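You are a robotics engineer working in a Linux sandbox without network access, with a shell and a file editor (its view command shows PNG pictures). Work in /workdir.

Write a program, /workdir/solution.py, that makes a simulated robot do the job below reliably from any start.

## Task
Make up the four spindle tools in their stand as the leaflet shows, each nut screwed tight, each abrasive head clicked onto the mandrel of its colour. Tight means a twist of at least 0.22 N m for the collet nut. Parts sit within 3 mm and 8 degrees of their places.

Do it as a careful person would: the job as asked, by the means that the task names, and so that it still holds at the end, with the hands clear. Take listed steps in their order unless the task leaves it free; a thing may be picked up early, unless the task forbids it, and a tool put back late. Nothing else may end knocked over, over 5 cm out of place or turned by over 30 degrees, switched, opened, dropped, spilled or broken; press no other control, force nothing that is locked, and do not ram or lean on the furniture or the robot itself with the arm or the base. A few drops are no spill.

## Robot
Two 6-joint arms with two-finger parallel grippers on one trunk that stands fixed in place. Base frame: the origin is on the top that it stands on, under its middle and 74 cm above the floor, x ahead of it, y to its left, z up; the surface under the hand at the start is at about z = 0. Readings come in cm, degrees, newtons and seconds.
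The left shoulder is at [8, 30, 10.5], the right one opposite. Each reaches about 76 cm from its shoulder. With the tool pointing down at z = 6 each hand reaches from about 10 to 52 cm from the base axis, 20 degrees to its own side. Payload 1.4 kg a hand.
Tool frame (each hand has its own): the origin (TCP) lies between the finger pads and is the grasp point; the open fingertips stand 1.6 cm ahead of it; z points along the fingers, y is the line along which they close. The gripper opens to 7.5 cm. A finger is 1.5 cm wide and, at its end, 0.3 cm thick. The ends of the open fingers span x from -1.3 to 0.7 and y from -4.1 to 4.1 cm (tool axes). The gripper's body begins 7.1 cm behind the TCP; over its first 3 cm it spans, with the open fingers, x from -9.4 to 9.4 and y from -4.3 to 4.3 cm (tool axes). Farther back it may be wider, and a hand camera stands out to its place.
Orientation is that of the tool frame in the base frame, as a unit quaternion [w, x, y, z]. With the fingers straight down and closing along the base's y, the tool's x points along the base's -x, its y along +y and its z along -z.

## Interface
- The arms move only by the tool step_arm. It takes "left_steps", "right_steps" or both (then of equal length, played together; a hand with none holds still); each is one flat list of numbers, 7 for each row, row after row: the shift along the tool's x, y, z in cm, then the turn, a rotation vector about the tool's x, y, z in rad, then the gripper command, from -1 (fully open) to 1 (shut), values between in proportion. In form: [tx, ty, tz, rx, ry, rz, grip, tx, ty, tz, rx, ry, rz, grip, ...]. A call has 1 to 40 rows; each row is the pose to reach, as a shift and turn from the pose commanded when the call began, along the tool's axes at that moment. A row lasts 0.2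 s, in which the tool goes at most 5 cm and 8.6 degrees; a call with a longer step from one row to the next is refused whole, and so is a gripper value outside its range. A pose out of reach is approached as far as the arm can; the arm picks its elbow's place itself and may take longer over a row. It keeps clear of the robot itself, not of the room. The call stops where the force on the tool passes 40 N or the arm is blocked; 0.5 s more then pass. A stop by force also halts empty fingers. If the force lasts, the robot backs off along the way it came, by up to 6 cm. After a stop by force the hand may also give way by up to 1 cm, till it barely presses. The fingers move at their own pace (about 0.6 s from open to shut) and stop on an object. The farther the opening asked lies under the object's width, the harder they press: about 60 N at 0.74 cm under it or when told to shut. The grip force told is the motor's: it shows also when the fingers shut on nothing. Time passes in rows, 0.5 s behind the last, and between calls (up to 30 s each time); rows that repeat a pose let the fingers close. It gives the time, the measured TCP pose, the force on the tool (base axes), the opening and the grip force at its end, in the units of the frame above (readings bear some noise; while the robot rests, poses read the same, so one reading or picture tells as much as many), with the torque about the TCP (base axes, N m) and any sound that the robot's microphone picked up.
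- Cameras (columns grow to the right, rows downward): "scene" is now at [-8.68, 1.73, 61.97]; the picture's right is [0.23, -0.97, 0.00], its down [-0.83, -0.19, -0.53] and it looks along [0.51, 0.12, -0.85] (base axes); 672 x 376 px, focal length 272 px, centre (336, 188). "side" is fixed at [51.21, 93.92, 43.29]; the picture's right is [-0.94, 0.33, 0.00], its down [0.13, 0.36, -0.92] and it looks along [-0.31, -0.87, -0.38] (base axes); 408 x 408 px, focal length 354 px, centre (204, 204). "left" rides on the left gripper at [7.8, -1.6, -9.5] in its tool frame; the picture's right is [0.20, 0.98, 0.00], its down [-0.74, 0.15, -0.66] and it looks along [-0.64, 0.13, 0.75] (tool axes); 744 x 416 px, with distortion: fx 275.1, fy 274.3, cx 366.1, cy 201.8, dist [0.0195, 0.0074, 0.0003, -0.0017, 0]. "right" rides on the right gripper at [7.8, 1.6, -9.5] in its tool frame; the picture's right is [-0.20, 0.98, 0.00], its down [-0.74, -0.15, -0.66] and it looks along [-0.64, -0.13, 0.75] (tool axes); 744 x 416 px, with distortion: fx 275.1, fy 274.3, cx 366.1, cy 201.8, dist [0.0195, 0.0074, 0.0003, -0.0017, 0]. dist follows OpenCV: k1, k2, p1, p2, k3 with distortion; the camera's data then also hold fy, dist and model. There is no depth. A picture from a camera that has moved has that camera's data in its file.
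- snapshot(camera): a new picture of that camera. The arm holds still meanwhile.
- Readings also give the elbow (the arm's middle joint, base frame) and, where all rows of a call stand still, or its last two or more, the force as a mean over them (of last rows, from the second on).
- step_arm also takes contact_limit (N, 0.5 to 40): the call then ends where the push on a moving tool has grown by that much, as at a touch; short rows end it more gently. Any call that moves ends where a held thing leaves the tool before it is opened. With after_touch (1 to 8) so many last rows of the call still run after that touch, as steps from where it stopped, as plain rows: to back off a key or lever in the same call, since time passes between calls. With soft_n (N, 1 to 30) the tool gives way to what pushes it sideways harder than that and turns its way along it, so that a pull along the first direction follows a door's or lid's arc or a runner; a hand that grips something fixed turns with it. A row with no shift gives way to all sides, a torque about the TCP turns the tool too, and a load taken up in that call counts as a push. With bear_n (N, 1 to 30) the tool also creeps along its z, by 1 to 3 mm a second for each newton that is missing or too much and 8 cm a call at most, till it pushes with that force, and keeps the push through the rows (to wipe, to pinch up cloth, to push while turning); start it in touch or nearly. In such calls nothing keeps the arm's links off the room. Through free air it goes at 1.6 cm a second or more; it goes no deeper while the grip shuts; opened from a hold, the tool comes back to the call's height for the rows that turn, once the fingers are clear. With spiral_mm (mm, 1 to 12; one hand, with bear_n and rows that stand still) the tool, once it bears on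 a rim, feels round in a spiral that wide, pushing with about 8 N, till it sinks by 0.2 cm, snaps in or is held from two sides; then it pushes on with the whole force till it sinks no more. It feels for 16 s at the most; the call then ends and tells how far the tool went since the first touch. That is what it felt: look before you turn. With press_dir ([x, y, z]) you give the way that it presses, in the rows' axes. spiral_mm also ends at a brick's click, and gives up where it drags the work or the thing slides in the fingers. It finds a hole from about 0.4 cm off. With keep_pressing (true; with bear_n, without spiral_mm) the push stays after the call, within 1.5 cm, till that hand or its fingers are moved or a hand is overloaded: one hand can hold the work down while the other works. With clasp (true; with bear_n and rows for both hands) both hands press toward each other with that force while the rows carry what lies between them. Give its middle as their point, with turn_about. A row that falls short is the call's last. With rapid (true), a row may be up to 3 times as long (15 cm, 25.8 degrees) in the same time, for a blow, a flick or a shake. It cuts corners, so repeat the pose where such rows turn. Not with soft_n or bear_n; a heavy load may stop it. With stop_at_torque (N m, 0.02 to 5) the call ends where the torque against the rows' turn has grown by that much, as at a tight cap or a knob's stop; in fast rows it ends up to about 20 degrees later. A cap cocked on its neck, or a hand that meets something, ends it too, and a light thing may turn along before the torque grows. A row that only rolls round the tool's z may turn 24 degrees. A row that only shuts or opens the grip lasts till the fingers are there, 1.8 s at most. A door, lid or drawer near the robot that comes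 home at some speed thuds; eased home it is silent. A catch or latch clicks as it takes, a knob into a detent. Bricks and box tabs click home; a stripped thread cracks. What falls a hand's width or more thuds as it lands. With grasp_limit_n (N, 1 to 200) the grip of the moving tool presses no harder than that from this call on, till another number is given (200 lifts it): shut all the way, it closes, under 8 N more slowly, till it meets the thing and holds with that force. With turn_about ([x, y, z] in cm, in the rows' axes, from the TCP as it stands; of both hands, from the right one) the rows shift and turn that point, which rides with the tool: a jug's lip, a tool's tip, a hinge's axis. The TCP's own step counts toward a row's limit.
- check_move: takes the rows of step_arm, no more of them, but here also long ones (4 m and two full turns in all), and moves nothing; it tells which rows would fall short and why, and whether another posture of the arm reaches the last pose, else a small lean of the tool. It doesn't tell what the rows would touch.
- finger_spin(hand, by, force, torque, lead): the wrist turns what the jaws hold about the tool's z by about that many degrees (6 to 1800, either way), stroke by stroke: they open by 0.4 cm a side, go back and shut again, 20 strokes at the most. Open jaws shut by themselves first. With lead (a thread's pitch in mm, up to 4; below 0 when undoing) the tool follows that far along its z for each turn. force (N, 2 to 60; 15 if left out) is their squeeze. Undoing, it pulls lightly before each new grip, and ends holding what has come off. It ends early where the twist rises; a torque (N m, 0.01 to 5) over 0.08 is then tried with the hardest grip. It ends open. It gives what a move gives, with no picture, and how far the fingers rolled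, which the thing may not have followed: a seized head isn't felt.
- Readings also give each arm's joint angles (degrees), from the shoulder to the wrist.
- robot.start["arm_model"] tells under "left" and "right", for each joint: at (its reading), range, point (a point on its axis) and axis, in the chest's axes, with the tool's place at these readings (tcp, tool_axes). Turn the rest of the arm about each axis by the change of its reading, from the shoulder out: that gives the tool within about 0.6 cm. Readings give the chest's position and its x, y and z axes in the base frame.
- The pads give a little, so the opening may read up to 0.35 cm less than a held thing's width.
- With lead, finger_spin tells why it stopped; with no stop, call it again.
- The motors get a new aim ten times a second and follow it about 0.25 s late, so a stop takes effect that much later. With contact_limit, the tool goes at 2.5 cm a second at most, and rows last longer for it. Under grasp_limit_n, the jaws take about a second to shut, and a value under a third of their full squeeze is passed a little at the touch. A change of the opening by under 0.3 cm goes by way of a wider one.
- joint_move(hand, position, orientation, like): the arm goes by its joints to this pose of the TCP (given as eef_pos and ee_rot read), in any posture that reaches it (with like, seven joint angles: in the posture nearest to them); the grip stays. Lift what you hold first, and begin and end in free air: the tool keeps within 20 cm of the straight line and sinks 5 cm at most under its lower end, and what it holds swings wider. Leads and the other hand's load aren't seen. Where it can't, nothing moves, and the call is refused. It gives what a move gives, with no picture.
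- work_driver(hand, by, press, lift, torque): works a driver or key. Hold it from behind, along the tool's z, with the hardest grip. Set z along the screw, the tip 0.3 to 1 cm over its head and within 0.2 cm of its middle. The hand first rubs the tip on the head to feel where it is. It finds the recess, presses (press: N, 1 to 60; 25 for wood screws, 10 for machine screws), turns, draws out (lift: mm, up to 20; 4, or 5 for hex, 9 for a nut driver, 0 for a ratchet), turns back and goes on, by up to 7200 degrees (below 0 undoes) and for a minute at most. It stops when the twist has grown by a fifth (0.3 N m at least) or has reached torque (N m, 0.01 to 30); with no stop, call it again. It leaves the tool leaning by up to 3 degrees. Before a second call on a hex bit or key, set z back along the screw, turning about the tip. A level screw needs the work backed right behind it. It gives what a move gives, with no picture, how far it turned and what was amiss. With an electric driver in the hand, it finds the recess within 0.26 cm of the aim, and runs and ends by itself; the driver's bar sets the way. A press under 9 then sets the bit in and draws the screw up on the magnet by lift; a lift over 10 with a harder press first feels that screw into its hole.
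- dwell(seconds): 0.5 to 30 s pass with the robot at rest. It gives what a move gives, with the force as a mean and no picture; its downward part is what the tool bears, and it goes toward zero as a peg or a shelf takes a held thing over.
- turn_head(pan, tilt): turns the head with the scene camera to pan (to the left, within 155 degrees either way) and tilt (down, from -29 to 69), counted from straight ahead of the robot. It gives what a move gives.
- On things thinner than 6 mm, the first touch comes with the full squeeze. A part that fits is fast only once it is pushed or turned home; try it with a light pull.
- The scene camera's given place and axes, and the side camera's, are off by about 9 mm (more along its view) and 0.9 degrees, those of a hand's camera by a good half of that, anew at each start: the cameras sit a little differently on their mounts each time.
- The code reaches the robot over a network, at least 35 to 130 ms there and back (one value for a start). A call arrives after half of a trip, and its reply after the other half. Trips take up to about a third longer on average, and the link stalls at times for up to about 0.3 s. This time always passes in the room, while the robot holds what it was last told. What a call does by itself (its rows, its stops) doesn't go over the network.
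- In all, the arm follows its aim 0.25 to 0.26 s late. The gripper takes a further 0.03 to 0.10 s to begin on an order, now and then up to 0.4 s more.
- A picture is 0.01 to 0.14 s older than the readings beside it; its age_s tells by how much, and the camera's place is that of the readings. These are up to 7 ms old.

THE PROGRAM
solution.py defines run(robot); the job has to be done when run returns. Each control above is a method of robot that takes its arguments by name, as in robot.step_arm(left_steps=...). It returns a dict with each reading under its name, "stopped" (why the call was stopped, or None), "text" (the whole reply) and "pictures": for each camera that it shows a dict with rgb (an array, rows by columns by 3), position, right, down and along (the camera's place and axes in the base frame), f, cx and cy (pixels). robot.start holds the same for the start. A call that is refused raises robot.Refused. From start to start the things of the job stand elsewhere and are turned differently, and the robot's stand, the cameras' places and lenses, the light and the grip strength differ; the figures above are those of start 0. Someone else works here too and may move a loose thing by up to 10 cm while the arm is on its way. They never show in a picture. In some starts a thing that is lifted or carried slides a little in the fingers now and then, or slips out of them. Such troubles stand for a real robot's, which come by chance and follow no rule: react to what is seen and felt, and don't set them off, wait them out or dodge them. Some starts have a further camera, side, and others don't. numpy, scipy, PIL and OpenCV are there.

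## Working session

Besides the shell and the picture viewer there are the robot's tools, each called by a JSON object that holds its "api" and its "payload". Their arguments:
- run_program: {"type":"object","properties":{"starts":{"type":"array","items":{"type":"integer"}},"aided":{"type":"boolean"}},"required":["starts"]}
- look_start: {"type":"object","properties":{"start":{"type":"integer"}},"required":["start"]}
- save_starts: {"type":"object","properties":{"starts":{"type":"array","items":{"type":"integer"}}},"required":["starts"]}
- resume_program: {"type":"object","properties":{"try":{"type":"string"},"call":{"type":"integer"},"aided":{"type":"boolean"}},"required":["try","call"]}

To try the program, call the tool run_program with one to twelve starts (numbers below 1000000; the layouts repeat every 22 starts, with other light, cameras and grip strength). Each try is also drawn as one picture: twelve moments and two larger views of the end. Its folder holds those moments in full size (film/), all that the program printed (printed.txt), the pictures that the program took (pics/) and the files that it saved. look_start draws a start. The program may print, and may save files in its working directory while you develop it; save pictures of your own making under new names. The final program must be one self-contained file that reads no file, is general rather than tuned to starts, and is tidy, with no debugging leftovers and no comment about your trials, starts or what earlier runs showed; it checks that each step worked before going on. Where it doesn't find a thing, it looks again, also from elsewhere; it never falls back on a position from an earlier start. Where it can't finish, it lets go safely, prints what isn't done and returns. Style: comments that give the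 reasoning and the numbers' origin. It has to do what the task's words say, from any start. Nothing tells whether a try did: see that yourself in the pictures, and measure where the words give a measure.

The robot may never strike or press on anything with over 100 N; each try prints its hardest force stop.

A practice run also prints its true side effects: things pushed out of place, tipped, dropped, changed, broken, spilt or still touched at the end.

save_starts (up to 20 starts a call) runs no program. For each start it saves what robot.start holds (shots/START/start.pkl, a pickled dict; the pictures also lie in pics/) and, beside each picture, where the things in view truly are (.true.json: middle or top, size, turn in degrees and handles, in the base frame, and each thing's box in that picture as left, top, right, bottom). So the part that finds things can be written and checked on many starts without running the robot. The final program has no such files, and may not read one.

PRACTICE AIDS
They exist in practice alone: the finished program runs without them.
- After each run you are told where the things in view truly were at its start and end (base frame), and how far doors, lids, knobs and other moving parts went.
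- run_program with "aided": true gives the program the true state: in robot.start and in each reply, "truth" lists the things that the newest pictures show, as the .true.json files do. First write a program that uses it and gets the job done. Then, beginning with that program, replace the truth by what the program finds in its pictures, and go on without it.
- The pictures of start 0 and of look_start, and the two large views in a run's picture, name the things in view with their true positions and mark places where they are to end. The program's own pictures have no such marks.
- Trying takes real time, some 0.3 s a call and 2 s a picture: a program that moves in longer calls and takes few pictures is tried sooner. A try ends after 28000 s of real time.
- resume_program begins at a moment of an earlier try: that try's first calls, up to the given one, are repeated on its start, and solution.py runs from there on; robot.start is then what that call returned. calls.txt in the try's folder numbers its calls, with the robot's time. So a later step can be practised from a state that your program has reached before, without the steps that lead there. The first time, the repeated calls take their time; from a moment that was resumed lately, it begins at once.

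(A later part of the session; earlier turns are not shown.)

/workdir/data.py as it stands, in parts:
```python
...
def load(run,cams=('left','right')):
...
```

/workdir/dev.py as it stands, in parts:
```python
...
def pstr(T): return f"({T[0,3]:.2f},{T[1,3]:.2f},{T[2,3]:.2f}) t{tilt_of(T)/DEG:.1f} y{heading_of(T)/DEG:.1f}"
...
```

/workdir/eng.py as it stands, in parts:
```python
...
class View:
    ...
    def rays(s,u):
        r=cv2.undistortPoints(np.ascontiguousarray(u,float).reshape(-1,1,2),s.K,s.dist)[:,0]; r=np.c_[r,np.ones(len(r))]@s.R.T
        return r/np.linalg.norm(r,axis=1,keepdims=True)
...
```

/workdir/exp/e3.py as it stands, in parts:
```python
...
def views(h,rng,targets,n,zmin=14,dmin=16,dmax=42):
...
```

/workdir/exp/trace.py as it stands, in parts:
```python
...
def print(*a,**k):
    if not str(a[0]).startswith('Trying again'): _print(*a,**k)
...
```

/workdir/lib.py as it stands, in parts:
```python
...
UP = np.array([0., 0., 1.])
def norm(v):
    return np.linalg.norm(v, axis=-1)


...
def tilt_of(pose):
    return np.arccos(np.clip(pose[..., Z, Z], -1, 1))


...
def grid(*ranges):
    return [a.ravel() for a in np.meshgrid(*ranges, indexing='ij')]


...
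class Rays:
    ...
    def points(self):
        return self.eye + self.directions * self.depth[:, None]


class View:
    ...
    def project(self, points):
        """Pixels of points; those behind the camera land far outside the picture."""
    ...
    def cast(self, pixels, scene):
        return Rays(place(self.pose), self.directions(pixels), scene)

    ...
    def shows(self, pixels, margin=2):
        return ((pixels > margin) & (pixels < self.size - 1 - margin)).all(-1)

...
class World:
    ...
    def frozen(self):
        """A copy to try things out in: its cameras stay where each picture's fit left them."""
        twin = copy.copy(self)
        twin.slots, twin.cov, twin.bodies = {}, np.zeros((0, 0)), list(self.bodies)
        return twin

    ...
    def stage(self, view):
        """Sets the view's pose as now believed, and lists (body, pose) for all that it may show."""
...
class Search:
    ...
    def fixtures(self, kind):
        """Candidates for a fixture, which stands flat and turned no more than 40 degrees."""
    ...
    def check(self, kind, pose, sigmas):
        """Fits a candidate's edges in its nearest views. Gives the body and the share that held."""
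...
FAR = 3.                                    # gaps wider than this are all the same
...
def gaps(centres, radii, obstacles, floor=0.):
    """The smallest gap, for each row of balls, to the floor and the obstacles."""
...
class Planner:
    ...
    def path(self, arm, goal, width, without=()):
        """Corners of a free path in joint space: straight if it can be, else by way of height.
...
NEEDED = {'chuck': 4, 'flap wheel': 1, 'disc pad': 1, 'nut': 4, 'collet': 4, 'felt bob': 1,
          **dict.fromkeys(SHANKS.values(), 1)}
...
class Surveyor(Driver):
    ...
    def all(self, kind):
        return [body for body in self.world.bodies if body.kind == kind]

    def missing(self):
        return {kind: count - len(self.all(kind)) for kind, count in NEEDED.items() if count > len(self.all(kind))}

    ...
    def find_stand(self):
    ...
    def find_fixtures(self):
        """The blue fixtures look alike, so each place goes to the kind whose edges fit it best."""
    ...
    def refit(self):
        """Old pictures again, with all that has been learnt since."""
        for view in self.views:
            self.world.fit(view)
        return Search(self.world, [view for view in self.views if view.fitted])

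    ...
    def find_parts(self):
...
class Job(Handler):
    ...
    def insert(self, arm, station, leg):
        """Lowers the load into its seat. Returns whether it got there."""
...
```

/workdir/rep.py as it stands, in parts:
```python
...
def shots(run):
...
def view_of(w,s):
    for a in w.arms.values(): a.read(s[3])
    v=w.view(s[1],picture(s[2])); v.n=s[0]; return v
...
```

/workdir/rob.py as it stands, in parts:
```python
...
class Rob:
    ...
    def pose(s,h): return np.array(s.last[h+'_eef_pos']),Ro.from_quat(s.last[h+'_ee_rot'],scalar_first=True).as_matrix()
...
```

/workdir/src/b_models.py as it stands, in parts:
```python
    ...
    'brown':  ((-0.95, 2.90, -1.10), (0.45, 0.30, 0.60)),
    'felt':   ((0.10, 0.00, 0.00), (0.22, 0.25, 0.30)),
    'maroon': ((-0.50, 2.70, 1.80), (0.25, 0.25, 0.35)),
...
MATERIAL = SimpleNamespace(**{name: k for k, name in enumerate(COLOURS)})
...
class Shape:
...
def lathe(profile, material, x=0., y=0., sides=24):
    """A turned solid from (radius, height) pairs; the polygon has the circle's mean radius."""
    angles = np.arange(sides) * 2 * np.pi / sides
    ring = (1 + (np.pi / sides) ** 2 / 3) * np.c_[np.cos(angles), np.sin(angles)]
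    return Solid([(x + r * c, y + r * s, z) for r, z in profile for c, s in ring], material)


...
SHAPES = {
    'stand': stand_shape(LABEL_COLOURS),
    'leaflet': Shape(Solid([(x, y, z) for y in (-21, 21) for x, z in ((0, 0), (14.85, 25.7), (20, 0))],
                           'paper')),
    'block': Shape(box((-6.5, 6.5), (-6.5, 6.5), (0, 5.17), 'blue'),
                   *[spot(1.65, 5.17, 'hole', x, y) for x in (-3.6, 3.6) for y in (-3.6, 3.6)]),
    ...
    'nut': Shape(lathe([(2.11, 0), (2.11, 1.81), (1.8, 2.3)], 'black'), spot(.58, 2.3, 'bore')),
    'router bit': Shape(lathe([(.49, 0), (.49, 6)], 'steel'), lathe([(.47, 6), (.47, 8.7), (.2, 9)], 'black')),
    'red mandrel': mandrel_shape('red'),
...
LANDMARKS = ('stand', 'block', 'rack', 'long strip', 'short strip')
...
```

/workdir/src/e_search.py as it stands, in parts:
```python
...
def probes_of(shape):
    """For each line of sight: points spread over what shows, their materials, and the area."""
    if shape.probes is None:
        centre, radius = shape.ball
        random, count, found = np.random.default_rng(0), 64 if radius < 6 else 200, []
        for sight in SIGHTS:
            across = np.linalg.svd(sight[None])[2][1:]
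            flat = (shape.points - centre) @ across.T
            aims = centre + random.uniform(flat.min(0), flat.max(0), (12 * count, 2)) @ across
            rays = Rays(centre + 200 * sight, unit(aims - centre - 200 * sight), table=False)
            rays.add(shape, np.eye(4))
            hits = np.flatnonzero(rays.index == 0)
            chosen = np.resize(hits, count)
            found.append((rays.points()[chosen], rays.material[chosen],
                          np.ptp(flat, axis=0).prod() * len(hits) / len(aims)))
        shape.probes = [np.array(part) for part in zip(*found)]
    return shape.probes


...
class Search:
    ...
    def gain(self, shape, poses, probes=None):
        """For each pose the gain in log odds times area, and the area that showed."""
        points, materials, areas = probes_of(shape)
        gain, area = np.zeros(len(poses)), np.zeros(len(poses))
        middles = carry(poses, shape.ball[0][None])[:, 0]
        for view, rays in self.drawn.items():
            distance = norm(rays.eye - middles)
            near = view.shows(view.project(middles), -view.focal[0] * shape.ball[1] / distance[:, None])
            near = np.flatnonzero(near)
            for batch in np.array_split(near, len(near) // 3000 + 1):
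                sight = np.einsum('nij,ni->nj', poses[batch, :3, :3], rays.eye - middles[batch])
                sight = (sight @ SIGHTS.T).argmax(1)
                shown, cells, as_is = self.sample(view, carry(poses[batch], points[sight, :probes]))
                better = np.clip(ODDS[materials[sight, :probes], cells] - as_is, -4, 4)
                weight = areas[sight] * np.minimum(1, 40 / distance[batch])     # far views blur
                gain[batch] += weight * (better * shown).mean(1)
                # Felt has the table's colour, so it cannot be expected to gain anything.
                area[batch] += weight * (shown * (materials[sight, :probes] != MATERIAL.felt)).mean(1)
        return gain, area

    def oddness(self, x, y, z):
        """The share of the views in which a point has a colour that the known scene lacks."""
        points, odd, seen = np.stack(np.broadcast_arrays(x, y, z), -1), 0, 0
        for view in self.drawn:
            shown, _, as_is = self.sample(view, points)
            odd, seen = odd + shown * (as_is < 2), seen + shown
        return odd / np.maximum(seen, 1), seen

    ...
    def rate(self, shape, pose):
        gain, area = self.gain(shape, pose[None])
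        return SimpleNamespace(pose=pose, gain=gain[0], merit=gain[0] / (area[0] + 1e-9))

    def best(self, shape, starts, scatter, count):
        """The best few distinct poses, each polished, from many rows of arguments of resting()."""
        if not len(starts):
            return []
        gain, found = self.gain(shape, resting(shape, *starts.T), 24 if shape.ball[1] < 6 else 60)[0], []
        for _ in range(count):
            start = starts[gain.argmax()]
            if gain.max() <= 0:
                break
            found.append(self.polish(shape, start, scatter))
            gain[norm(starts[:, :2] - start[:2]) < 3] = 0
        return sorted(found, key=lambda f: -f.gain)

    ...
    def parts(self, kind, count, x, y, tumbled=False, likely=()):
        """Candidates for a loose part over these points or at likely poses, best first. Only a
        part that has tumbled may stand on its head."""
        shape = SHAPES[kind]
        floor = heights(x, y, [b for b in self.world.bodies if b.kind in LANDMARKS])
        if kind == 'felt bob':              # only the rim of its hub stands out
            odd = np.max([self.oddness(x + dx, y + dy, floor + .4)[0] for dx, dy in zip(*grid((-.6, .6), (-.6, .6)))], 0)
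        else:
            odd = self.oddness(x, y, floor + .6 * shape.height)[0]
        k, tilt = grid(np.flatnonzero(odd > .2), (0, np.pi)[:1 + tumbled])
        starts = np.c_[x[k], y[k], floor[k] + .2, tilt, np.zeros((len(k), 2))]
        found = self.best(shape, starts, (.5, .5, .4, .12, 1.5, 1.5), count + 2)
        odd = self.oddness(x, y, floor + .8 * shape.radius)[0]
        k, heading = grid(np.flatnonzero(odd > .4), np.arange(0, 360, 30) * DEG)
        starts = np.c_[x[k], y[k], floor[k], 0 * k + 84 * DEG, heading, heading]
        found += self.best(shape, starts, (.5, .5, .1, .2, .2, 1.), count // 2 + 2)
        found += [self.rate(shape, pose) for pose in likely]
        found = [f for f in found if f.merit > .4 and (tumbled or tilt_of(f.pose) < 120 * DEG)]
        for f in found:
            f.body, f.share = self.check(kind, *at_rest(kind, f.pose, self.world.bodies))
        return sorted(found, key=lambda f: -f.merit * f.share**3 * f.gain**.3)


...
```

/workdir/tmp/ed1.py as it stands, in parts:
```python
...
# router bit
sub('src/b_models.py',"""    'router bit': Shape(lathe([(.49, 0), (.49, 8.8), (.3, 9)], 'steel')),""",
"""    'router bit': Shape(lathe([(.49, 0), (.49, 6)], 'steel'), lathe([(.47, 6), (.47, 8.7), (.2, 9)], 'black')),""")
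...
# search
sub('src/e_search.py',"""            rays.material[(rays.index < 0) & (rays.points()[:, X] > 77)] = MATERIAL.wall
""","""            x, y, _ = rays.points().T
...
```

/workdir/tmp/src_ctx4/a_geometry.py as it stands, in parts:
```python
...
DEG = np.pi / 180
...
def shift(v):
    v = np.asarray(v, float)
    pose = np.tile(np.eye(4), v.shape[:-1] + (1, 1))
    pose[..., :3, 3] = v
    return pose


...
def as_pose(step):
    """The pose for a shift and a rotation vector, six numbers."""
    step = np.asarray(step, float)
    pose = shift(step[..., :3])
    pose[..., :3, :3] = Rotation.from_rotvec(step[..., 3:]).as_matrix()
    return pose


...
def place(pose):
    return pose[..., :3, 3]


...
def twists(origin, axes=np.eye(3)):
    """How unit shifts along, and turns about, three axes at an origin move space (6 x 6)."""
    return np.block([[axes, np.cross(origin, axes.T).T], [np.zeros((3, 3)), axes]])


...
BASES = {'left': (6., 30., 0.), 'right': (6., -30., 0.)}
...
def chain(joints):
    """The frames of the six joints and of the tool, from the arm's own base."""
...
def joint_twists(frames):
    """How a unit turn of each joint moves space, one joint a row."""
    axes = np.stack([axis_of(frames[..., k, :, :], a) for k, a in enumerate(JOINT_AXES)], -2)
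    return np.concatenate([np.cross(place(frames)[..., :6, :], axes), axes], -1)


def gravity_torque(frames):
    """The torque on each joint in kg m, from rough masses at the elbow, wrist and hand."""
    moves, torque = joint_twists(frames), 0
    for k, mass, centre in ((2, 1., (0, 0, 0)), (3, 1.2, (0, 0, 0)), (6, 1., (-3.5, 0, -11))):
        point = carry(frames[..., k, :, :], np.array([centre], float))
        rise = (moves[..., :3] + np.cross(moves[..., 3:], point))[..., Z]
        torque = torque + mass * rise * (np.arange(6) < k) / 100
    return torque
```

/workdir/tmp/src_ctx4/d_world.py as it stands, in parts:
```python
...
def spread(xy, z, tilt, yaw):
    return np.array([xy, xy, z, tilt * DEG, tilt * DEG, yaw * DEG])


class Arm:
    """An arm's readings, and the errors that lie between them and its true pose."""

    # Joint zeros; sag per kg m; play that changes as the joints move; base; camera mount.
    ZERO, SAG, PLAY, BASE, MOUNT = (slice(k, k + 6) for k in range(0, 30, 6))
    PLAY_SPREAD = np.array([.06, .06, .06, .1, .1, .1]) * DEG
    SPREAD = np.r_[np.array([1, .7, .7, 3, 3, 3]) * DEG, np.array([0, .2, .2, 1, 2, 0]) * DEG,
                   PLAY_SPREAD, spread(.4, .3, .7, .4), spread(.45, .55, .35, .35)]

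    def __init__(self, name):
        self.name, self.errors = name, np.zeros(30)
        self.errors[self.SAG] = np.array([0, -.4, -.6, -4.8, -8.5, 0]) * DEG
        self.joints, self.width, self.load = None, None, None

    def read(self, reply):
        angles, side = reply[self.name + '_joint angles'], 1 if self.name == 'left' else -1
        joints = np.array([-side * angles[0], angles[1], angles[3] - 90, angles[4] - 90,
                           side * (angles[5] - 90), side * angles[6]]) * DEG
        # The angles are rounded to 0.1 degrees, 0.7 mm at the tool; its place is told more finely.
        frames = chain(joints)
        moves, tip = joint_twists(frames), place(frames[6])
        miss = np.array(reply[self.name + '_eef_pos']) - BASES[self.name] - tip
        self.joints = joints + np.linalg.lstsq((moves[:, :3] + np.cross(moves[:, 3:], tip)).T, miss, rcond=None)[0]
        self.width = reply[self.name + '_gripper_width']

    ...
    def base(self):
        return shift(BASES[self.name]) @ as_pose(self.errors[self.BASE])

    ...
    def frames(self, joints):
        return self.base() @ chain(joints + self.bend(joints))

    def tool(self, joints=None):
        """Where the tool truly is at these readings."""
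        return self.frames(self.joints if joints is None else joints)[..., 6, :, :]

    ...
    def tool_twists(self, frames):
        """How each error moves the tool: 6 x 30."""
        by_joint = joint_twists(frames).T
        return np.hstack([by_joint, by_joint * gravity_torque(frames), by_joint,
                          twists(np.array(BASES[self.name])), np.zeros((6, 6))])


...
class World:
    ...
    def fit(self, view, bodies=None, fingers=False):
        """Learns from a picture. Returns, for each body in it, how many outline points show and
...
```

View /workdir/tmp/top.png

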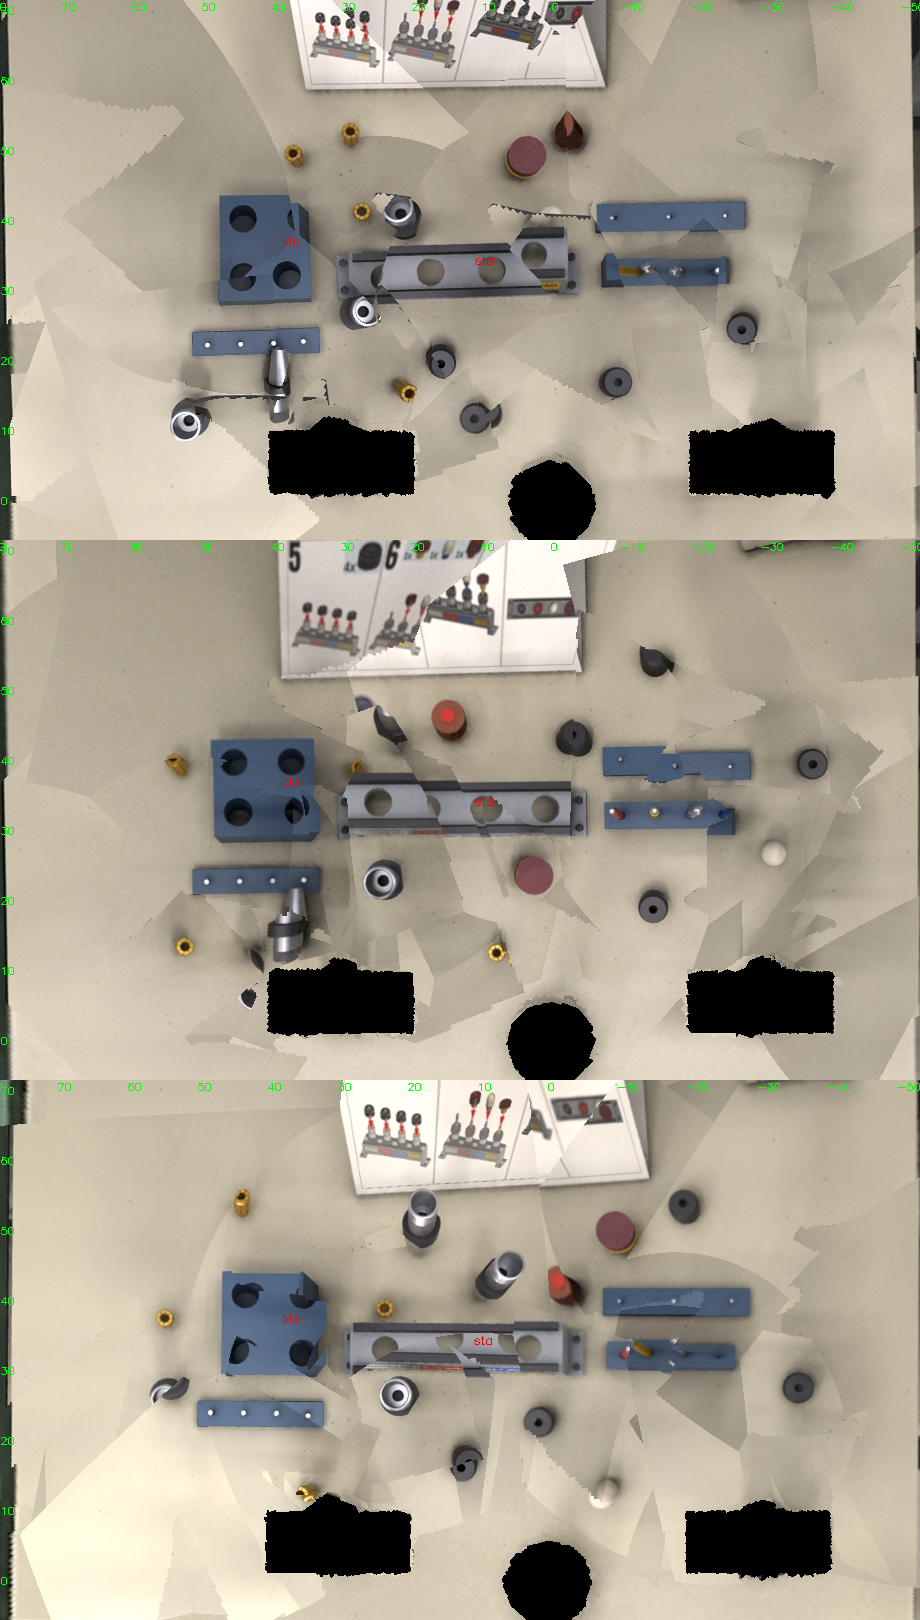

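```bash
cd /workdir && export OMP_NUM_THREADS=1 && cp -r src tmp/src_ctx5 && python - <<'EOF'
import re
def sub(f,a,b,n=1):
    s=open(f).read(); assert s.count(a)>=1,(f,a); open(f,'w').write(s.replace(a,b,n))
sub('src/a_geometry.py','''def gravity_torque(frames):''','''def tip_moves(frames):
    """How a unit turn of each joint shifts the TCP: 3 x 6."""
    moves = joint_twists(frames)
    return (moves[:, :3] + np.cross(moves[:, 3:], place(frames[6]))).T


def gravity_torque(frames):''')
sub('src/d_world.py','''    PLAY_SPREAD = np.array([.06, .06, .06, .1, .1, .1]) * DEG
    SPREAD = np.r_[np.array([1, .7, .7, 3, 3, 3]) * DEG, np.array([0, .2, .2, 1, 2, 0]) * DEG,
                   PLAY_SPREAD, spread(.4, .3, .7, .4), spread(.45, .55, .35, .35)]
''','''    PLAY_SPREAD = np.array([.08, .08, .08, .13, .13, .13]) * DEG
    SPREAD = np.r_[np.array([.8, .5, .4, 3.5, 2.5, 3.5]) * DEG, np.array([0, .15, .25, 1, 1.5, 0]) * DEG,
                   PLAY_SPREAD, spread(.25, .15, .35, .2), spread(.45, .55, .35, .35)]
    # The zeros turn the hand by degrees, yet the task has the fingertips off by millimetres only:
    # the readings are shifted so that they are right with the hand straight down, 34 cm out.
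    ZEROS_SHIFT = -tip_moves(chain(np.array([0, 24.6, -12.3, -12.3, 0, 0]) * DEG))
''')
sub('src/d_world.py','''        self.errors[self.SAG] = np.array([0, -.4, -.6, -4.8, -8.5, 0]) * DEG
''','''        self.errors[self.ZERO] = np.array([0, .25, -.45, 0, 0, 0]) * DEG    # means of many fits
        self.errors[self.SAG] = np.array([0, -.43, -.8, -5.5, -9, 0]) * DEG
        self.errors[self.BASE] = .25, 0, 0, 0, -.9 * DEG, 0
''')
sub('src/d_world.py','''        moves, tip = joint_twists(frames), place(frames[6])
        miss = np.array(reply[self.name + '_eef_pos']) - BASES[self.name] - tip
        self.joints = joints + np.linalg.lstsq((moves[:, :3] + np.cross(moves[:, 3:], tip)).T, miss, rcond=None)[0]
''','''        miss = np.array(reply[self.name + '_eef_pos']) - BASES[self.name] - place(frames[6])
        self.joints = joints + np.linalg.lstsq(tip_moves(frames), miss, rcond=None)[0]
''')
sub('src/d_world.py','''        return shift(BASES[self.name]) @ as_pose(self.errors[self.BASE])''','''        return shift(BASES[self.name] + self.ZEROS_SHIFT @ self.errors[self.ZERO]) @ as_pose(self.errors[self.BASE])''')
sub('src/d_world.py','''        return np.hstack([by_joint, by_joint * gravity_torque(frames), by_joint,
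                          twists(np.array(BASES[self.name])), np.zeros((6, 6))])''','''        return np.hstack([by_joint + np.pad(self.ZEROS_SHIFT, ((0, 3), (0, 0))), by_joint * gravity_torque(frames),
                          by_joint, twists(place(self.base())), np.zeros((6, 6))])''')
sub('src/b_models.py',"""Shape(lathe([(.49, 0), (.49, 6)], 'steel'), lathe([(.47, 6), (.47, 8.7), (.2, 9)], 'black')),""","""Shape(lathe([(.49, 0), (.49, 8.7), (.2, 9)], 'steel')),""")
EOF
./build.sh; python - <<'EOF'
from dbg import *
a=Arm('left'); q0=np.array([0,24.6,-12.3,-12.3,0,0])*DEG; print(place(a.tool(q0))-place(chain(q0)[6])-BASES['left'])
EOF
cat > resurvey.py <<'EOF'
"""offline survey from a run's recorded survey pictures, with the present code"""
from rep import *
class Fake:
    def __init__(s,run): s.start=pickle.load(open(f"shots/{int(run.split('start')[1])%22}/start.pkl",'rb'))
def resurvey(run,verbose=False):
    last=int(glob.glob(f'runs/{run}/survey_*.ck')[0].split('_')[-1][:-3]); S=[s for s in shots(run) if s[0]<=last]
    job=Job(Fake(run)); w=job.world
    def head(point): v=view_of(w,S.pop(0)); job.views.append(v); return v
    job.head_picture=head; job.find_stand()
    for s in S:
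        v=view_of(w,s); job.views.append(v); r=w.fit(v,fingers=s[1] in BASES)
        if verbose: print(s[0],s[1],v.fitted,' '.join(f"{b.kind[:3]}{n}:{x:.2f}" for b,(n,x) in r.items() if n>25))
    return job
def save(job,f):
    class P(pickle.Pickler):
        def persistent_id(s,o):
            if isinstance(o,Fake): return 'robot'
            if isinstance(o,Shape): return next((k for k,x in SHAPES.items() if x is o),None)
            if isinstance(o,type) and getattr(lib,o.__name__,None) is o: return 'class '+o.__name__
    vars(job).pop('head_picture',None); P(open(f,'wb')).dump(job)
if __name__=='__main__':
    for run in sys.argv[1:]:
        job=resurvey(run); print(run,'unfit',sum(not v.fitted for v in job.views),'of',len(job.views))
        for a in job.arms: print('  ',a.name,a.errors[:6]/DEG,a.errors[7:11]/DEG,a.errors[18:21],a.errors[21:24]/DEG)
        save(job,f'tmp/sv_{run}.ck')
EOF
(python resurvey.py 023_start0 023_start1 023_start2 023_start3 > tmp/a.txt 2>&1 &  python resurvey.py 023_start4 023_start5 023_start8 023_start10 > tmp/b.txt 2>&1; wait); cat tmp/a.txt tmp/b.txt
```

```text
[-0.08  0.    0.15]
023_start0 unfit 0 of 29
   left [ 0.95 -0.04 -0.41  8.22 -0.65  0.68] [-0.44 -0.75 -4.54 -9.82] [ 0.22 -0.07  0.17] [ 0.3  -0.4   0.03]
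   right [-0.14  0.19 -0.37 -0.55  0.72 -2.6 ] [-0.41 -0.78 -5.34 -8.99] [ 0.52 -0.26 -0.03] [ 0.09 -0.83 -0.11]
023_start1 unfit 0 of 29
   left [ 0.07  0.12 -0.68  0.05  0.84  5.26] [-0.46 -0.74 -5.68 -9.15] [0.12 0.14 0.07] [-0.07 -1.07  0.06]
   right [-0.03  0.48 -0.64 -0.58  0.11 -7.05] [-0.46 -0.72 -5.74 -8.17] [ 0.23 -0.07  0.06] [ 0.01 -0.93 -0.03]
023_start2 unfit 0 of 29
   left [-0.29  0.5  -0.44 -0.25  1.14 -2.31] [-0.39 -0.77 -5.73 -9.55] [ 0.53  0.1  -0.04] [-0.16 -1.09  0.02]
   right [ 0.41 -0.06 -0.49  2.84 -1.63 -0.21] [-0.35 -0.66 -5.6  -9.44] [ 0.31 -0.13  0.26] [ 0.05 -0.61 -0.02]
023_start3 unfit 0 of 29
   left [-0.06  0.42 -0.82  3.26 -0.33 -0.01] [-0.34 -0.71 -6.03 -9.5 ] [ 0.28  0.06 -0.  ] [ 0.07 -1.    0.02]
   right [ 0.34  0.54 -0.41  2.16 -1.44  2.7 ] [-0.44 -0.88 -5.78 -8.15] [ 0.28  0.03 -0.1 ] [ 0.03 -1.32  0.04]
023_start4 unfit 0 of 28
   left [-0.01  0.53 -0.52 -1.02  0.81 -0.47] [-0.47 -0.82 -5.69 -8.73] [ 0.44  0.   -0.11] [-0.04 -1.2   0.  ]
   right [-0.15  0.19 -0.46 -0.67  0.81 -1.12] [-0.46 -0.84 -5.43 -8.85] [ 0.28 -0.07 -0.1 ] [-0.16 -1.03 -0.04]
023_start5 unfit 0 of 29
   left [-0.26  0.4  -0.56  1.31  1.3  -4.25] [-0.47 -0.73 -5.81 -9.57] [0.48 0.13 0.  ] [-0.29 -1.09  0.03]
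   right [-0.22  0.08 -0.55  3.26 -0.49 -2.57] [-0.42 -0.71 -5.45 -8.92] [ 0.29 -0.09  0.11] [-0.07 -0.86 -0.05]
023_start8 unfit 0 of 29
   left [ 0.37  0.1  -0.44  4.35 -0.74  0.58] [-0.41 -0.74 -5.43 -8.77] [0.14 0.04 0.11] [-0.11 -0.88  0.03]
   right [ 0.39  0.13 -0.53  0.93 -1.99 -0.36] [-0.42 -0.77 -5.54 -9.1 ] [ 0.34 -0.18 -0.02] [-0.05 -0.94 -0.04]
023_start10 unfit 1 of 30
   left [-0.22  0.39 -0.75  1.68  0.8   2.45] [-0.49 -0.76 -5.19 -9.1 ] [ 0.38 -0.12 -0.02] [-0.02 -1.05 -0.06]
   right [-0.13  0.33 -0.87  0.97  1.15  3.11] [-0.38 -0.65 -5.66 -9.35] [ 0.33 -0.16  0.06] [-0.01 -0.93 -0.07]
```

```bash
cd /workdir && export OMP_NUM_THREADS=1 && cat > tmp/fx.py <<'EOF'
import sys; sys.path.insert(0,'/workdir')
from resurvey import *
for run in sys.argv[1:]:
    job=ck(f'tmp/sv_{run}.ck'); search=job.refit(); print(run)
    for kind in ('rack','long strip','short strip'):
        F=search.fixtures(kind); s=''
        for f in F:
            b,share=search.check(kind,f.pose,spread(.5,0,0,2)); s+=f" | {pstr(b.pose)} g{f.gain:.0f} m{f.merit:.1f} s{share:.2f}"
        print('  ',kind,s)
EOF
python tmp/fx.py 023_start3 023_start10 023_start0
```

```text
023_start3
   rack  | (32.52,-16.89,0.00) t0.0 y0.1 g2102 m3.0 s0.92 | (32.52,-16.89,0.00) t0.0 y0.1 g2100 m3.0 s0.92 | (40.44,-18.06,0.00) t0.0 y0.5 g1812 m2.3 s0.33 | (40.47,-18.48,0.00) t0.0 y0.3 g1807 m2.3 s0.33
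   long strip  | (40.55,-17.78,0.00) t0.0 y0.2 g2554 m3.5 s0.79 | (40.54,-17.77,0.00) t0.0 y0.1 g2554 m3.5 s0.82 | (40.55,-17.77,0.00) t0.0 y0.2 g2545 m3.5 s0.78 | (32.66,-16.76,0.00) t0.0 y-0.1 g1591 m2.3 s0.61
   short strip  | (40.42,-16.30,0.00) t0.0 y0.5 g2204 m3.8 s0.50 | (40.42,-16.31,0.00) t0.0 y0.4 g2199 m3.7 s0.50 | (40.46,-19.19,0.00) t0.0 y-0.5 g2168 m3.8 s0.52 | (32.47,-17.87,0.00) t0.0 y-0.0 g1721 m3.1 s0.49
023_start10
   rack  | (32.56,-17.18,0.00) t0.0 y-0.0 g2519 m3.1 s0.79 | (32.56,-17.18,0.00) t0.0 y0.0 g2515 m3.1 s0.78 | (32.56,-17.18,0.00) t0.0 y-0.0 g2511 m3.1 s0.79 | (39.52,-18.88,0.00) t0.0 y0.0 g1816 m2.4 s0.61
   long strip  | (40.58,-18.03,0.00) t0.0 y-0.2 g2568 m3.5 s0.85 | (40.58,-18.02,0.00) t0.0 y-0.2 g2557 m3.5 s0.86 | (32.72,-15.23,0.00) t0.0 y-0.2 g2134 m2.6 s0.61 | (32.72,-15.23,0.00) t0.0 y-0.2 g2130 m2.6 s0.59
   short strip  | (40.41,-19.06,0.00) t0.0 y1.7 g2177 m3.8 s0.41 | (32.51,-16.73,0.00) t0.0 y-0.3 g2189 m3.3 s0.56 | (32.51,-16.73,0.00) t0.0 y-0.3 g2185 m3.3 s0.56 | (32.51,-16.73,0.00) t0.0 y-0.3 g2184 m3.3 s0.57
023_start0
   rack  | (32.72,-17.30,0.00) t0.0 y-0.1 g1533 m3.0 s0.90 | (40.69,-18.33,0.00) t0.0 y-0.3 g1420 m2.7 s0.90 | (40.69,-18.33,0.00) t0.0 y-0.3 g1418 m2.7 s0.89 | (24.10,41.00,0.00) t0.0 y-0.6 g1611 m2.2 s0.72
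   long strip  | (40.72,-18.12,0.00) t0.0 y-0.0 g1839 m3.6 s0.97 | (24.35,42.23,0.00) t0.0 y-1.4 g1747 m2.2 s0.41 | (32.88,-16.17,0.00) t0.0 y-0.4 g1275 m2.4 s0.71 | (24.16,41.29,0.00) t0.0 y0.1 g1692 m2.1 s0.47
   short strip  | (24.37,41.23,0.00) t0.0 y0.2 g2192 m3.5 s0.95 | (24.37,41.23,0.00) t0.0 y0.2 g2190 m3.5 s0.95 | (40.52,-19.42,0.00) t0.0 y-0.0 g1520 m3.8 s0.52 | (32.03,-16.43,0.00) t0.0 y-0.0 g1334 m3.2 s0.49
```

```bash
cd /workdir && export OMP_NUM_THREADS=1 && cat sub.py; python - <<'EOF'
from sub import *
sub('src/b_models.py',"""    'felt':   ((0.10, 0.00, 0.00), (0.22, 0.25, 0.30)),""","""    'felt':   ((0.00, 0.00, 0.00), (0.22, 0.25, 0.30)),     # just the table's colour""")
sub('src/e_search.py','''    """For each line of sight: points spread over what shows, their materials, and the area."""''','''    """For each line of sight: points spread over what shows, their materials, and the area that
    each stands for. Felt tells little, so it gets few points."""''')
sub('src/e_search.py','''            chosen = np.resize(hits, count)
            found.append((rays.points()[chosen], rays.material[chosen],
                          np.ptp(flat, axis=0).prod() * len(hits) / len(aims)))''','''            rarity = np.where(rays.material[hits] == MATERIAL.felt, 6, 1)
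            kept = np.resize(np.flatnonzero(np.arange(len(hits)) % rarity == 0), count)
            found.append((rays.points()[hits[kept]], rays.material[hits[kept]],
                          np.ptp(flat, axis=0).prod() * len(hits) / len(aims) * rarity[kept] / rarity[kept].mean()))''')
sub('src/e_search.py','''                weight = areas[sight] * np.minimum(1, 40 / distance[batch])     # far views blur
                gain[batch] += weight * (better * shown).mean(1)
                # Felt has the table's colour, so it cannot be expected to gain anything.
                area[batch] += weight * (shown * (materials[sight, :probes] != MATERIAL.felt)).mean(1)''','''                weight = shown * areas[sight, :probes] * np.minimum(1, 40 / distance[batch, None])  # far views blur
                gain[batch] += (weight * better).mean(1)
                # Felt on the table cannot be expected to gain anything.
                area[batch] += (weight * ((materials[sight, :probes] != MATERIAL.felt) | (better != 0))).mean(1)''')
sub('src/e_search.py','''merit=gain[0] / (area[0] + 1e-9))''','''merit=gain[0] / (area[0] + .5))''')
sub('src/e_search.py','''            gain[norm(starts[:, :2] - start[:2]) < 3] = 0''','''            gain[norm(starts[:, :2] - start[:2]) < 3] = 0
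            gain[gaps(starts[:, None, :3] + UP * .5, 0, [(shape, found[-1].pose)], -FAR) < .15 * shape.radius] = 0''')
sub('src/e_search.py','''        if kind == 'felt bob':              # only the rim of its hub stands out
            odd = np.max([self.oddness(x + dx, y + dy, floor + .4)[0] for dx, dy in zip(*grid((-.6, .6), (-.6, .6)))], 0)
        else:
            odd = self.oddness(x, y, floor + .6 * shape.height)[0]
        k, tilt = grid(np.flatnonzero(odd > .2), (0, np.pi)[:1 + tumbled])
        starts = np.c_[x[k], y[k], floor[k] + .2, tilt, np.zeros((len(k), 2))]
        found = self.best(shape, starts, (.5, .5, .4, .12, 1.5, 1.5), count + 2)
''','''        if kind == 'felt bob':              # only a sliver of its hub stands out: try everywhere
            k, tilt = grid(np.arange(len(x)), (0, np.pi)[:1 + tumbled])
            found = self.best(shape, np.c_[x[k], y[k], floor[k], tilt, 0 * k, 0 * k], (.4, .4, 0, 0, 0, 0), 5)
        else:
            odd = self.oddness(x, y, floor + .6 * shape.height)[0]
            k, tilt = grid(np.flatnonzero(odd > .2), (0, np.pi)[:1 + tumbled])
            starts = np.c_[x[k], y[k], floor[k] + .2, tilt, 0 * k, 0 * k]
            found = self.best(shape, starts, (.5, .5, .4, .12, 1.5, 1.5), count + 2)
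''')
EOF
./build.sh; cat > sv2.py <<'EOF'
"""second half of the survey on saved views (tmp/sv_RUN.ck) -> tmp/st_RUN.ck"""
from resurvey import *
_p=Search.parts
def parts(s,kind,*a,**k):
    t=time.process_time(); F=_p(s,kind,*a,**k)
    print('  ',kind,f'{time.process_time()-t:.0f}s',' | '.join(f"({f.body.pose[0,3]:.0f},{f.body.pose[1,3]:.0f},{f.body.pose[2,3]:.1f}) t{tilt_of(f.body.pose)/DEG:.0f} g{f.gain:.0f} m{f.merit:.1f} s{f.share:.2f}" for f in F[:NEEDED[kind]+1])); return F
Search.parts=parts
for run in sys.argv[1:]:
    job=ck(f'tmp/sv_{run}.ck') if os.path.exists(f'tmp/sv_{run}.ck') else ck(glob.glob(f'runs/{run}/survey_*.ck')[0]); print(run); job.find_fixtures(); job.find_parts()
    print('  MISSING',job.missing(),[k for k in LANDMARKS+('leaflet',) if not job.all(k)]); job.views=[]; save(job,f'tmp/st_{run}.ck')
EOF
(python sv2.py 023_start0 023_start1 023_start2 023_start3 > tmp/a.txt 2>&1 &  python sv2.py 023_start4 023_start5 023_start8 023_start10 > tmp/b.txt 2>&1; wait); cat tmp/a.txt tmp/b.txt
```

```text
def sub(f,a,b):
    f='/workdir/'+f; s=open(f).read(); assert s.count(a)==1,(f,a,s.count(a)); open(f,'w').write(s.replace(a,b))
023_start0
   chuck 3s (40,19,-0.0) t0 g567 m3.0 s0.78 | (28,28,0.0) t0 g800 m3.0 s0.73 | (15,50,-0.0) t0 g366 m2.8 s0.69 | (13,38,2.4) t89 g686 m2.9 s0.44 | (13,51,0.3) t21 g351 m2.9 s0.46
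   flap wheel 1s (52,-4,-0.0) t0 g558 m3.4 s0.82 | (54,-4,0.8) t51 g503 m3.1 s0.43
   disc pad 2s (48,3,-0.0) t0 g580 m3.5 s0.69 | (50,2,0.9) t55 g467 m2.6 s0.32
   nut 3s (25,-28,-0.0) t0 g317 m2.7 s1.00 | (17,-10,0.0) t0 g422 m2.7 s0.96 | (13,10,-0.0) t0 g406 m2.8 s0.82 | (21,15,0.0) t0 g494 m2.8 s0.68 | (22,15,2.0) t86 g331 m2.3 s0.45
   collet 2s (42,26,-0.0) t0 g198 m3.0 s0.97 | (17,21,0.0) t0 g182 m2.9 s0.95 | (50,35,-0.0) t0 g188 m3.1 s0.88 | (53,27,-0.0) t0 g195 m3.0 s0.85 | (51,27,0.8) t59 g189 m2.7 s0.69
   felt bob 2s (40,0,-0.0) t0 g16 m2.6 s0.87 | (73,33,1.3) t60 g21 m2.1 s0.17
  MISSING {'chuck': 1} []
023_start1
   chuck 3s (22,-22,-0.0) t0 g830 m2.6 s0.88 | (45,-20,0.0) t0 g721 m2.5 s0.86 | (38,21,-0.0) t0 g641 m2.6 s0.66 | (51,4,0.0) t0 g696 m2.8 s0.60 | (60,0,0.9) t67 g249 m1.3 s0.16
   flap wheel 1s (41,-29,-0.0) t0 g595 m3.2 s0.84 | (44,-29,1.4) t65 g485 m2.7 s0.43
   disc pad 1s (52,-56,0.0) t0 g373 m3.2 s0.84 | (51,-55,0.4) t18 g236 m2.4 s0.49
   nut 2s (15,-50,-0.0) t0 g352 m2.8 s0.95 | (7,-58,-0.0) t0 g266 m2.8 s0.88 | (29,-72,-0.0) t0 g216 m2.8 s0.89 | (14,-39,0.0) t0 g206 m2.6 s0.91 | (13,-39,2.1) t89 g128 m2.1 s0.30
   collet 2s (17,-9,0.0) t0 g169 m2.9 s0.95 | (29,15,-0.0) t0 g245 m2.8 s0.80 | (35,-8,1.5) t99 g203 m3.0 s0.74 | (57,1,-0.0) t0 g107 m2.9 s0.77 | (56,1,0.7) t54 g115 m3.1 s0.71
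   felt bob 2s (47,-39,-0.0) t0 g28 m2.2 s0.63 | (73,28,-0.0) t0 g99 m2.1 s0.01
  MISSING {} []
023_start2
   chuck 3s (39,-9,0.0) t0 g605 m3.0 s0.84 | (26,-17,0.0) t0 g557 m1.8 s0.85 | (26,-17,0.0) t0 g753 m2.5 s0.71 | (21,-3,0.0) t0 g540 m2.5 s0.72 | (57,30,-0.0) t0 g505 m2.4 s0.72
   flap wheel 1s (19,-53,-0.0) t0 g357 m3.2 s0.92 | (45,-17,2.0) t79 g74 m0.4 s0.32
   disc pad 1s (43,-17,-0.0) t0 g565 m3.4 s0.85 | (45,-17,0.3) t41 g488 m2.7 s0.45
   nut 2s (19,-44,0.0) t0 g350 m3.0 s0.99 | (25,-35,-0.0) t0 g366 m2.9 s0.97 | (38,-53,-0.0) t0 g309 m3.0 s0.97 | (48,-38,0.0) t0 g481 m2.9 s0.89 | (36,-52,2.2) t98 g214 m2.3 s0.41
   collet 2s (11,-2,0.0) t0 g169 m3.1 s0.91 | (13,22,-0.0) t0 g113 m3.0 s0.88 | (45,-7,-0.0) t0 g201 m3.0 s0.82 | (35,31,0.0) t0 g160 m2.5 s0.87 | (14,23,2.3) t101 g99 m2.5 s0.56
   felt bob 2s (33,-29,1.0) t61 g152 m3.0 s0.53 | (31,-24,1.1) t55 g221 m2.7 s0.44
  MISSING {} []
023_start3
   chuck 3s (23,36,2.2) t90 g524 m2.7 s0.89 | (43,22,0.0) t0 g672 m2.6 s0.84 | (24,23,-0.0) t0 g595 m2.6 s0.81 | (23,36,2.3) t91 g468 m2.6 s0.76 | (13,42,-0.0) t0 g351 m2.3 s0.71
   flap wheel 1s (45,13,-0.0) t0 g585 m3.3 s0.90 | (47,14,0.6) t43 g561 m3.1 s0.43
   disc pad 1s (25,3,-0.0) t0 g683 m3.5 s0.91 | (25,1,0.5) t44 g504 m2.6 s0.70
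   nut 2s (20,-14,-0.0) t0 g419 m2.7 s0.98 | (44,-4,-0.0) t0 g556 m2.6 s0.91 | (41,-37,0.0) t0 g335 m2.9 s0.92 | (55,-15,0.0) t0 g378 m2.6 s0.72 | (39,-38,2.1) t95 g249 m2.5 s0.37
   collet 2s (15,52,-0.0) t0 g174 m3.1 s0.94 | (13,7,-0.0) t0 g191 m2.9 s0.94 | (39,27,-0.0) t0 g204 m2.9 s0.89 | (40,52,0.0) t0 g174 m3.2 s0.85 | (39,51,0.9) t65 g176 m3.0 s0.58
   felt bob 2s (72,37,1.1) t65 g47 m2.0 s0.11 | (71,-45,0.0) t0 g12 m0.6 s0.15
  MISSING {'felt bob': 1} []
023_start4
   chuck 3s (44,22,-0.0) t0 g616 m2.5 s0.87 | (31,66,0.0) t0 g361 m2.4 s0.90 | (52,33,-0.0) t0 g534 m1.9 s0.82 | (36,36,4.9) t106 g470 m1.9 s0.56 | (33,41,0.2) t20 g460 m1.8 s0.48
   flap wheel 1s (14,16,-0.0) t0 g441 m3.3 s0.86 | (12,15,2.4) t87 g359 m2.7 s0.36
   disc pad 1s (21,8,-0.0) t0 g527 m3.5 s0.86 | (20,7,0.2) t23 g425 m2.9 s0.61
   nut 3s (57,-11,0.0) t0 g346 m3.3 s0.87 | (47,3,0.0) t0 g401 m3.1 s0.83 | (27,15,0.0) t0 g564 m3.1 s0.65 | (46,-22,0.0) t0 g428 m3.3 s0.56 | (46,-22,2.0) t87 g295 m2.6 s0.39
   collet 2s (23,67,0.0) t0 g130 m2.9 s0.92 | (47,56,-0.0) t0 g153 m2.8 s0.86 | (25,26,0.0) t0 g179 m2.8 s0.84 | (9,44,0.0) t0 g77 m2.6 s0.94 | (23,65,0.9) t64 g139 m2.8 s0.60
   felt bob 2s (19,-13,-0.0) t0 g12 m1.7 s0.79 | (73,-35,0.0) t0 g22 m0.9 s0.07
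  MISSING {} []
023_start5
   chuck 3s (30,23,0.9) t79 g1067 m3.4 s0.82 | (40,-11,-0.0) t0 g706 m2.8 s0.82 | (21,-14,0.0) t0 g555 m2.5 s0.74 | (49,-10,0.0) t0 g490 m2.0 s0.72 | (21,-13,-0.0) t0 g400 m1.9 s0.67
   flap wheel 1s (39,-17,-0.0) t0 g366 m3.1 s0.86 | (39,-50,0.8) t0 g67 m0.5 s0.27
   disc pad 1s (39,-50,0.7) t1 g489 m3.5 s0.77 | (41,-50,1.1) t41 g433 m2.8 s0.52
   nut 2s (22,-5,-0.0) t0 g327 m2.7 s0.96 | (18,-47,0.0) t0 g255 m2.9 s0.90 | (7,-53,-0.0) t0 g285 m2.8 s0.68 | (52,-49,0.0) t0 g428 m3.0 s0.57 | (52,-49,2.0) t88 g319 m2.5 s0.39
   collet 2s (51,20,-0.0) t0 g240 m3.2 s0.90 | (13,1,-0.0) t0 g180 m2.9 s0.89 | (40,-1,0.0) t0 g188 m2.9 s0.88 | (24,16,0.8) t1 g93 m2.1 s0.87 | (50,19,0.8) t61 g234 m3.0 s0.54
   felt bob 2s (35,-10,1.4) t79 g2 m0.5 s0.32 | (74,34,-0.0) t0 g75 m1.9 s0.01
  MISSING {'felt bob': 1} []
023_start8
   chuck 3s (39,24,-0.0) t0 g601 m2.9 s0.88 | (24,22,0.0) t0 g856 m2.9 s0.82 | (13,55,-0.0) t0 g333 m2.8 s0.90 | (44,56,-0.0) t0 g700 m2.9 s0.82 | (36,27,0.7) t25 g532 m2.4 s0.42
   flap wheel 2s (24,12,-0.0) t0 g559 m3.3 s0.89 | (22,10,2.4) t90 g468 m2.8 s0.38
   disc pad 1s (15,-1,0.0) t0 g554 m3.5 s0.80 | (14,-1,0.4) t35 g440 m3.0 s0.53
   nut 2s (39,16,-0.0) t0 g229 m3.3 s0.95 | (16,-15,-0.0) t0 g370 m2.4 s0.98 | (40,-30,0.0) t0 g356 m2.8 s0.91 | (53,-14,-0.0) t0 g299 m2.9 s0.88 | (38,16,1.7) t57 g207 m2.9 s0.47
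   collet 2s (13,16,0.0) t0 g208 m2.9 s0.93 | (50,46,0.0) t0 g194 m3.0 s0.92 | (28,28,0.0) t0 g212 m2.8 s0.93 | (13,43,-0.0) t0 g136 m2.5 s0.88 | (49,45,0.8) t67 g199 m2.8 s0.65
   felt bob 3s (46,22,0.0) t0 g172 m2.1 s0.13 | (46,24,0.0) t0 g204 m2.4 s0.12
  MISSING {'felt bob': 1} []
023_start10
   chuck 2s (27,54,0.0) t0 g494 m2.5 s0.78 | (42,10,0.0) t0 g526 m2.4 s0.72 | (48,19,0.0) t0 g468 m2.1 s0.76 | (26,22,0.0) t0 g755 m2.5 s0.59 | (32,21,1.1) t39 g369 m1.3 s0.35
   flap wheel 1s (42,-3,-0.0) t0 g565 m3.4 s0.78 | (43,-4,0.8) t38 g507 m3.0 s0.33
   disc pad 1s (49,-10,0.0) t0 g524 m3.4 s0.77 | (50,-10,0.0) t0 g506 m3.4 s0.73
   nut 2s (23,1,-0.0) t0 g564 m3.0 s0.93 | (17,12,0.0) t0 g519 m2.9 s0.93 | (28,-35,0.0) t0 g424 m3.1 s0.91 | (54,-19,0.0) t0 g387 m3.0 s0.70 | (18,14,2.1) t94 g336 m2.2 s0.38
   collet 2s (37,55,0.0) t0 g220 m3.0 s0.93 | (53,44,0.0) t0 g212 m3.1 s0.89 | (13,34,-0.0) t0 g93 m2.9 s0.92 | (39,23,0.0) t0 g127 m2.5 s0.90 | (52,44,0.9) t69 g211 m3.0 s0.54
   felt bob 2s (14,-8,0.0) t0 g13 m2.3 s0.72 | (73,-23,-0.0) t0 g48 m2.2 s0.02
  MISSING {} []
```

```bash
cd /workdir && export OMP_NUM_THREADS=1 && cat > at.py <<'EOF'
"""crops round a point in the saved survey views"""
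from resurvey import *
def crops(job,p,n=12,r=5,size=110):
    w=job.world; out=[]
    for v in sorted(job.views,key=lambda v:norm(place(v.pose)-p)):
        sc=w.frozen().stage(v); u=v.project(np.array(p,float)[None])
        if not v.shows(u,5)[0] or v.cast(u,sc).material[0] in (MATERIAL.robot,MATERIAL.finger): continue
        h=r*v.focal[0]/norm(place(v.pose)-p); s=size/2/h
        I=cv2.warpAffine(v.rgb[...,::-1],np.array([[s,0,size/2-s*u[0,0]],[0,s,size/2-s*u[0,1]]]),(size,size),flags=cv2.INTER_CUBIC)
        I=(I/w.table_colour[v.camera][::-1]*np.array([150,170,180])).clip(0,255).astype(np.uint8); out.append(np.ascontiguousarray(I))
    out=(out+[np.zeros((size,size,3),np.uint8)]*n)[:n]; return np.hstack(out)
if __name__=='__main__':
    rows=[]
    for a in sys.argv[1:]:
        run,*p=a.split(','); f=f'tmp/sv_{run}.ck'; rows.append(crops(ck(f if os.path.exists(f) else glob.glob(f'runs/{run}/survey_*.ck')[0]),np.array(p,float)))
    cv2.imwrite('tmp/at.png',np.vstack(rows))
EOF
python at.py 023_start2,32,-27,2 023_start3,27,-31.5,2 023_start5,15,-20,2 023_start8,53.6,-20.4,2 023_start4,19.3,-13,2 023_start0,40,0,2 023_start10,14,-8,2 023_start1,46.7,-38.6,2
```

```text
(no output)
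```

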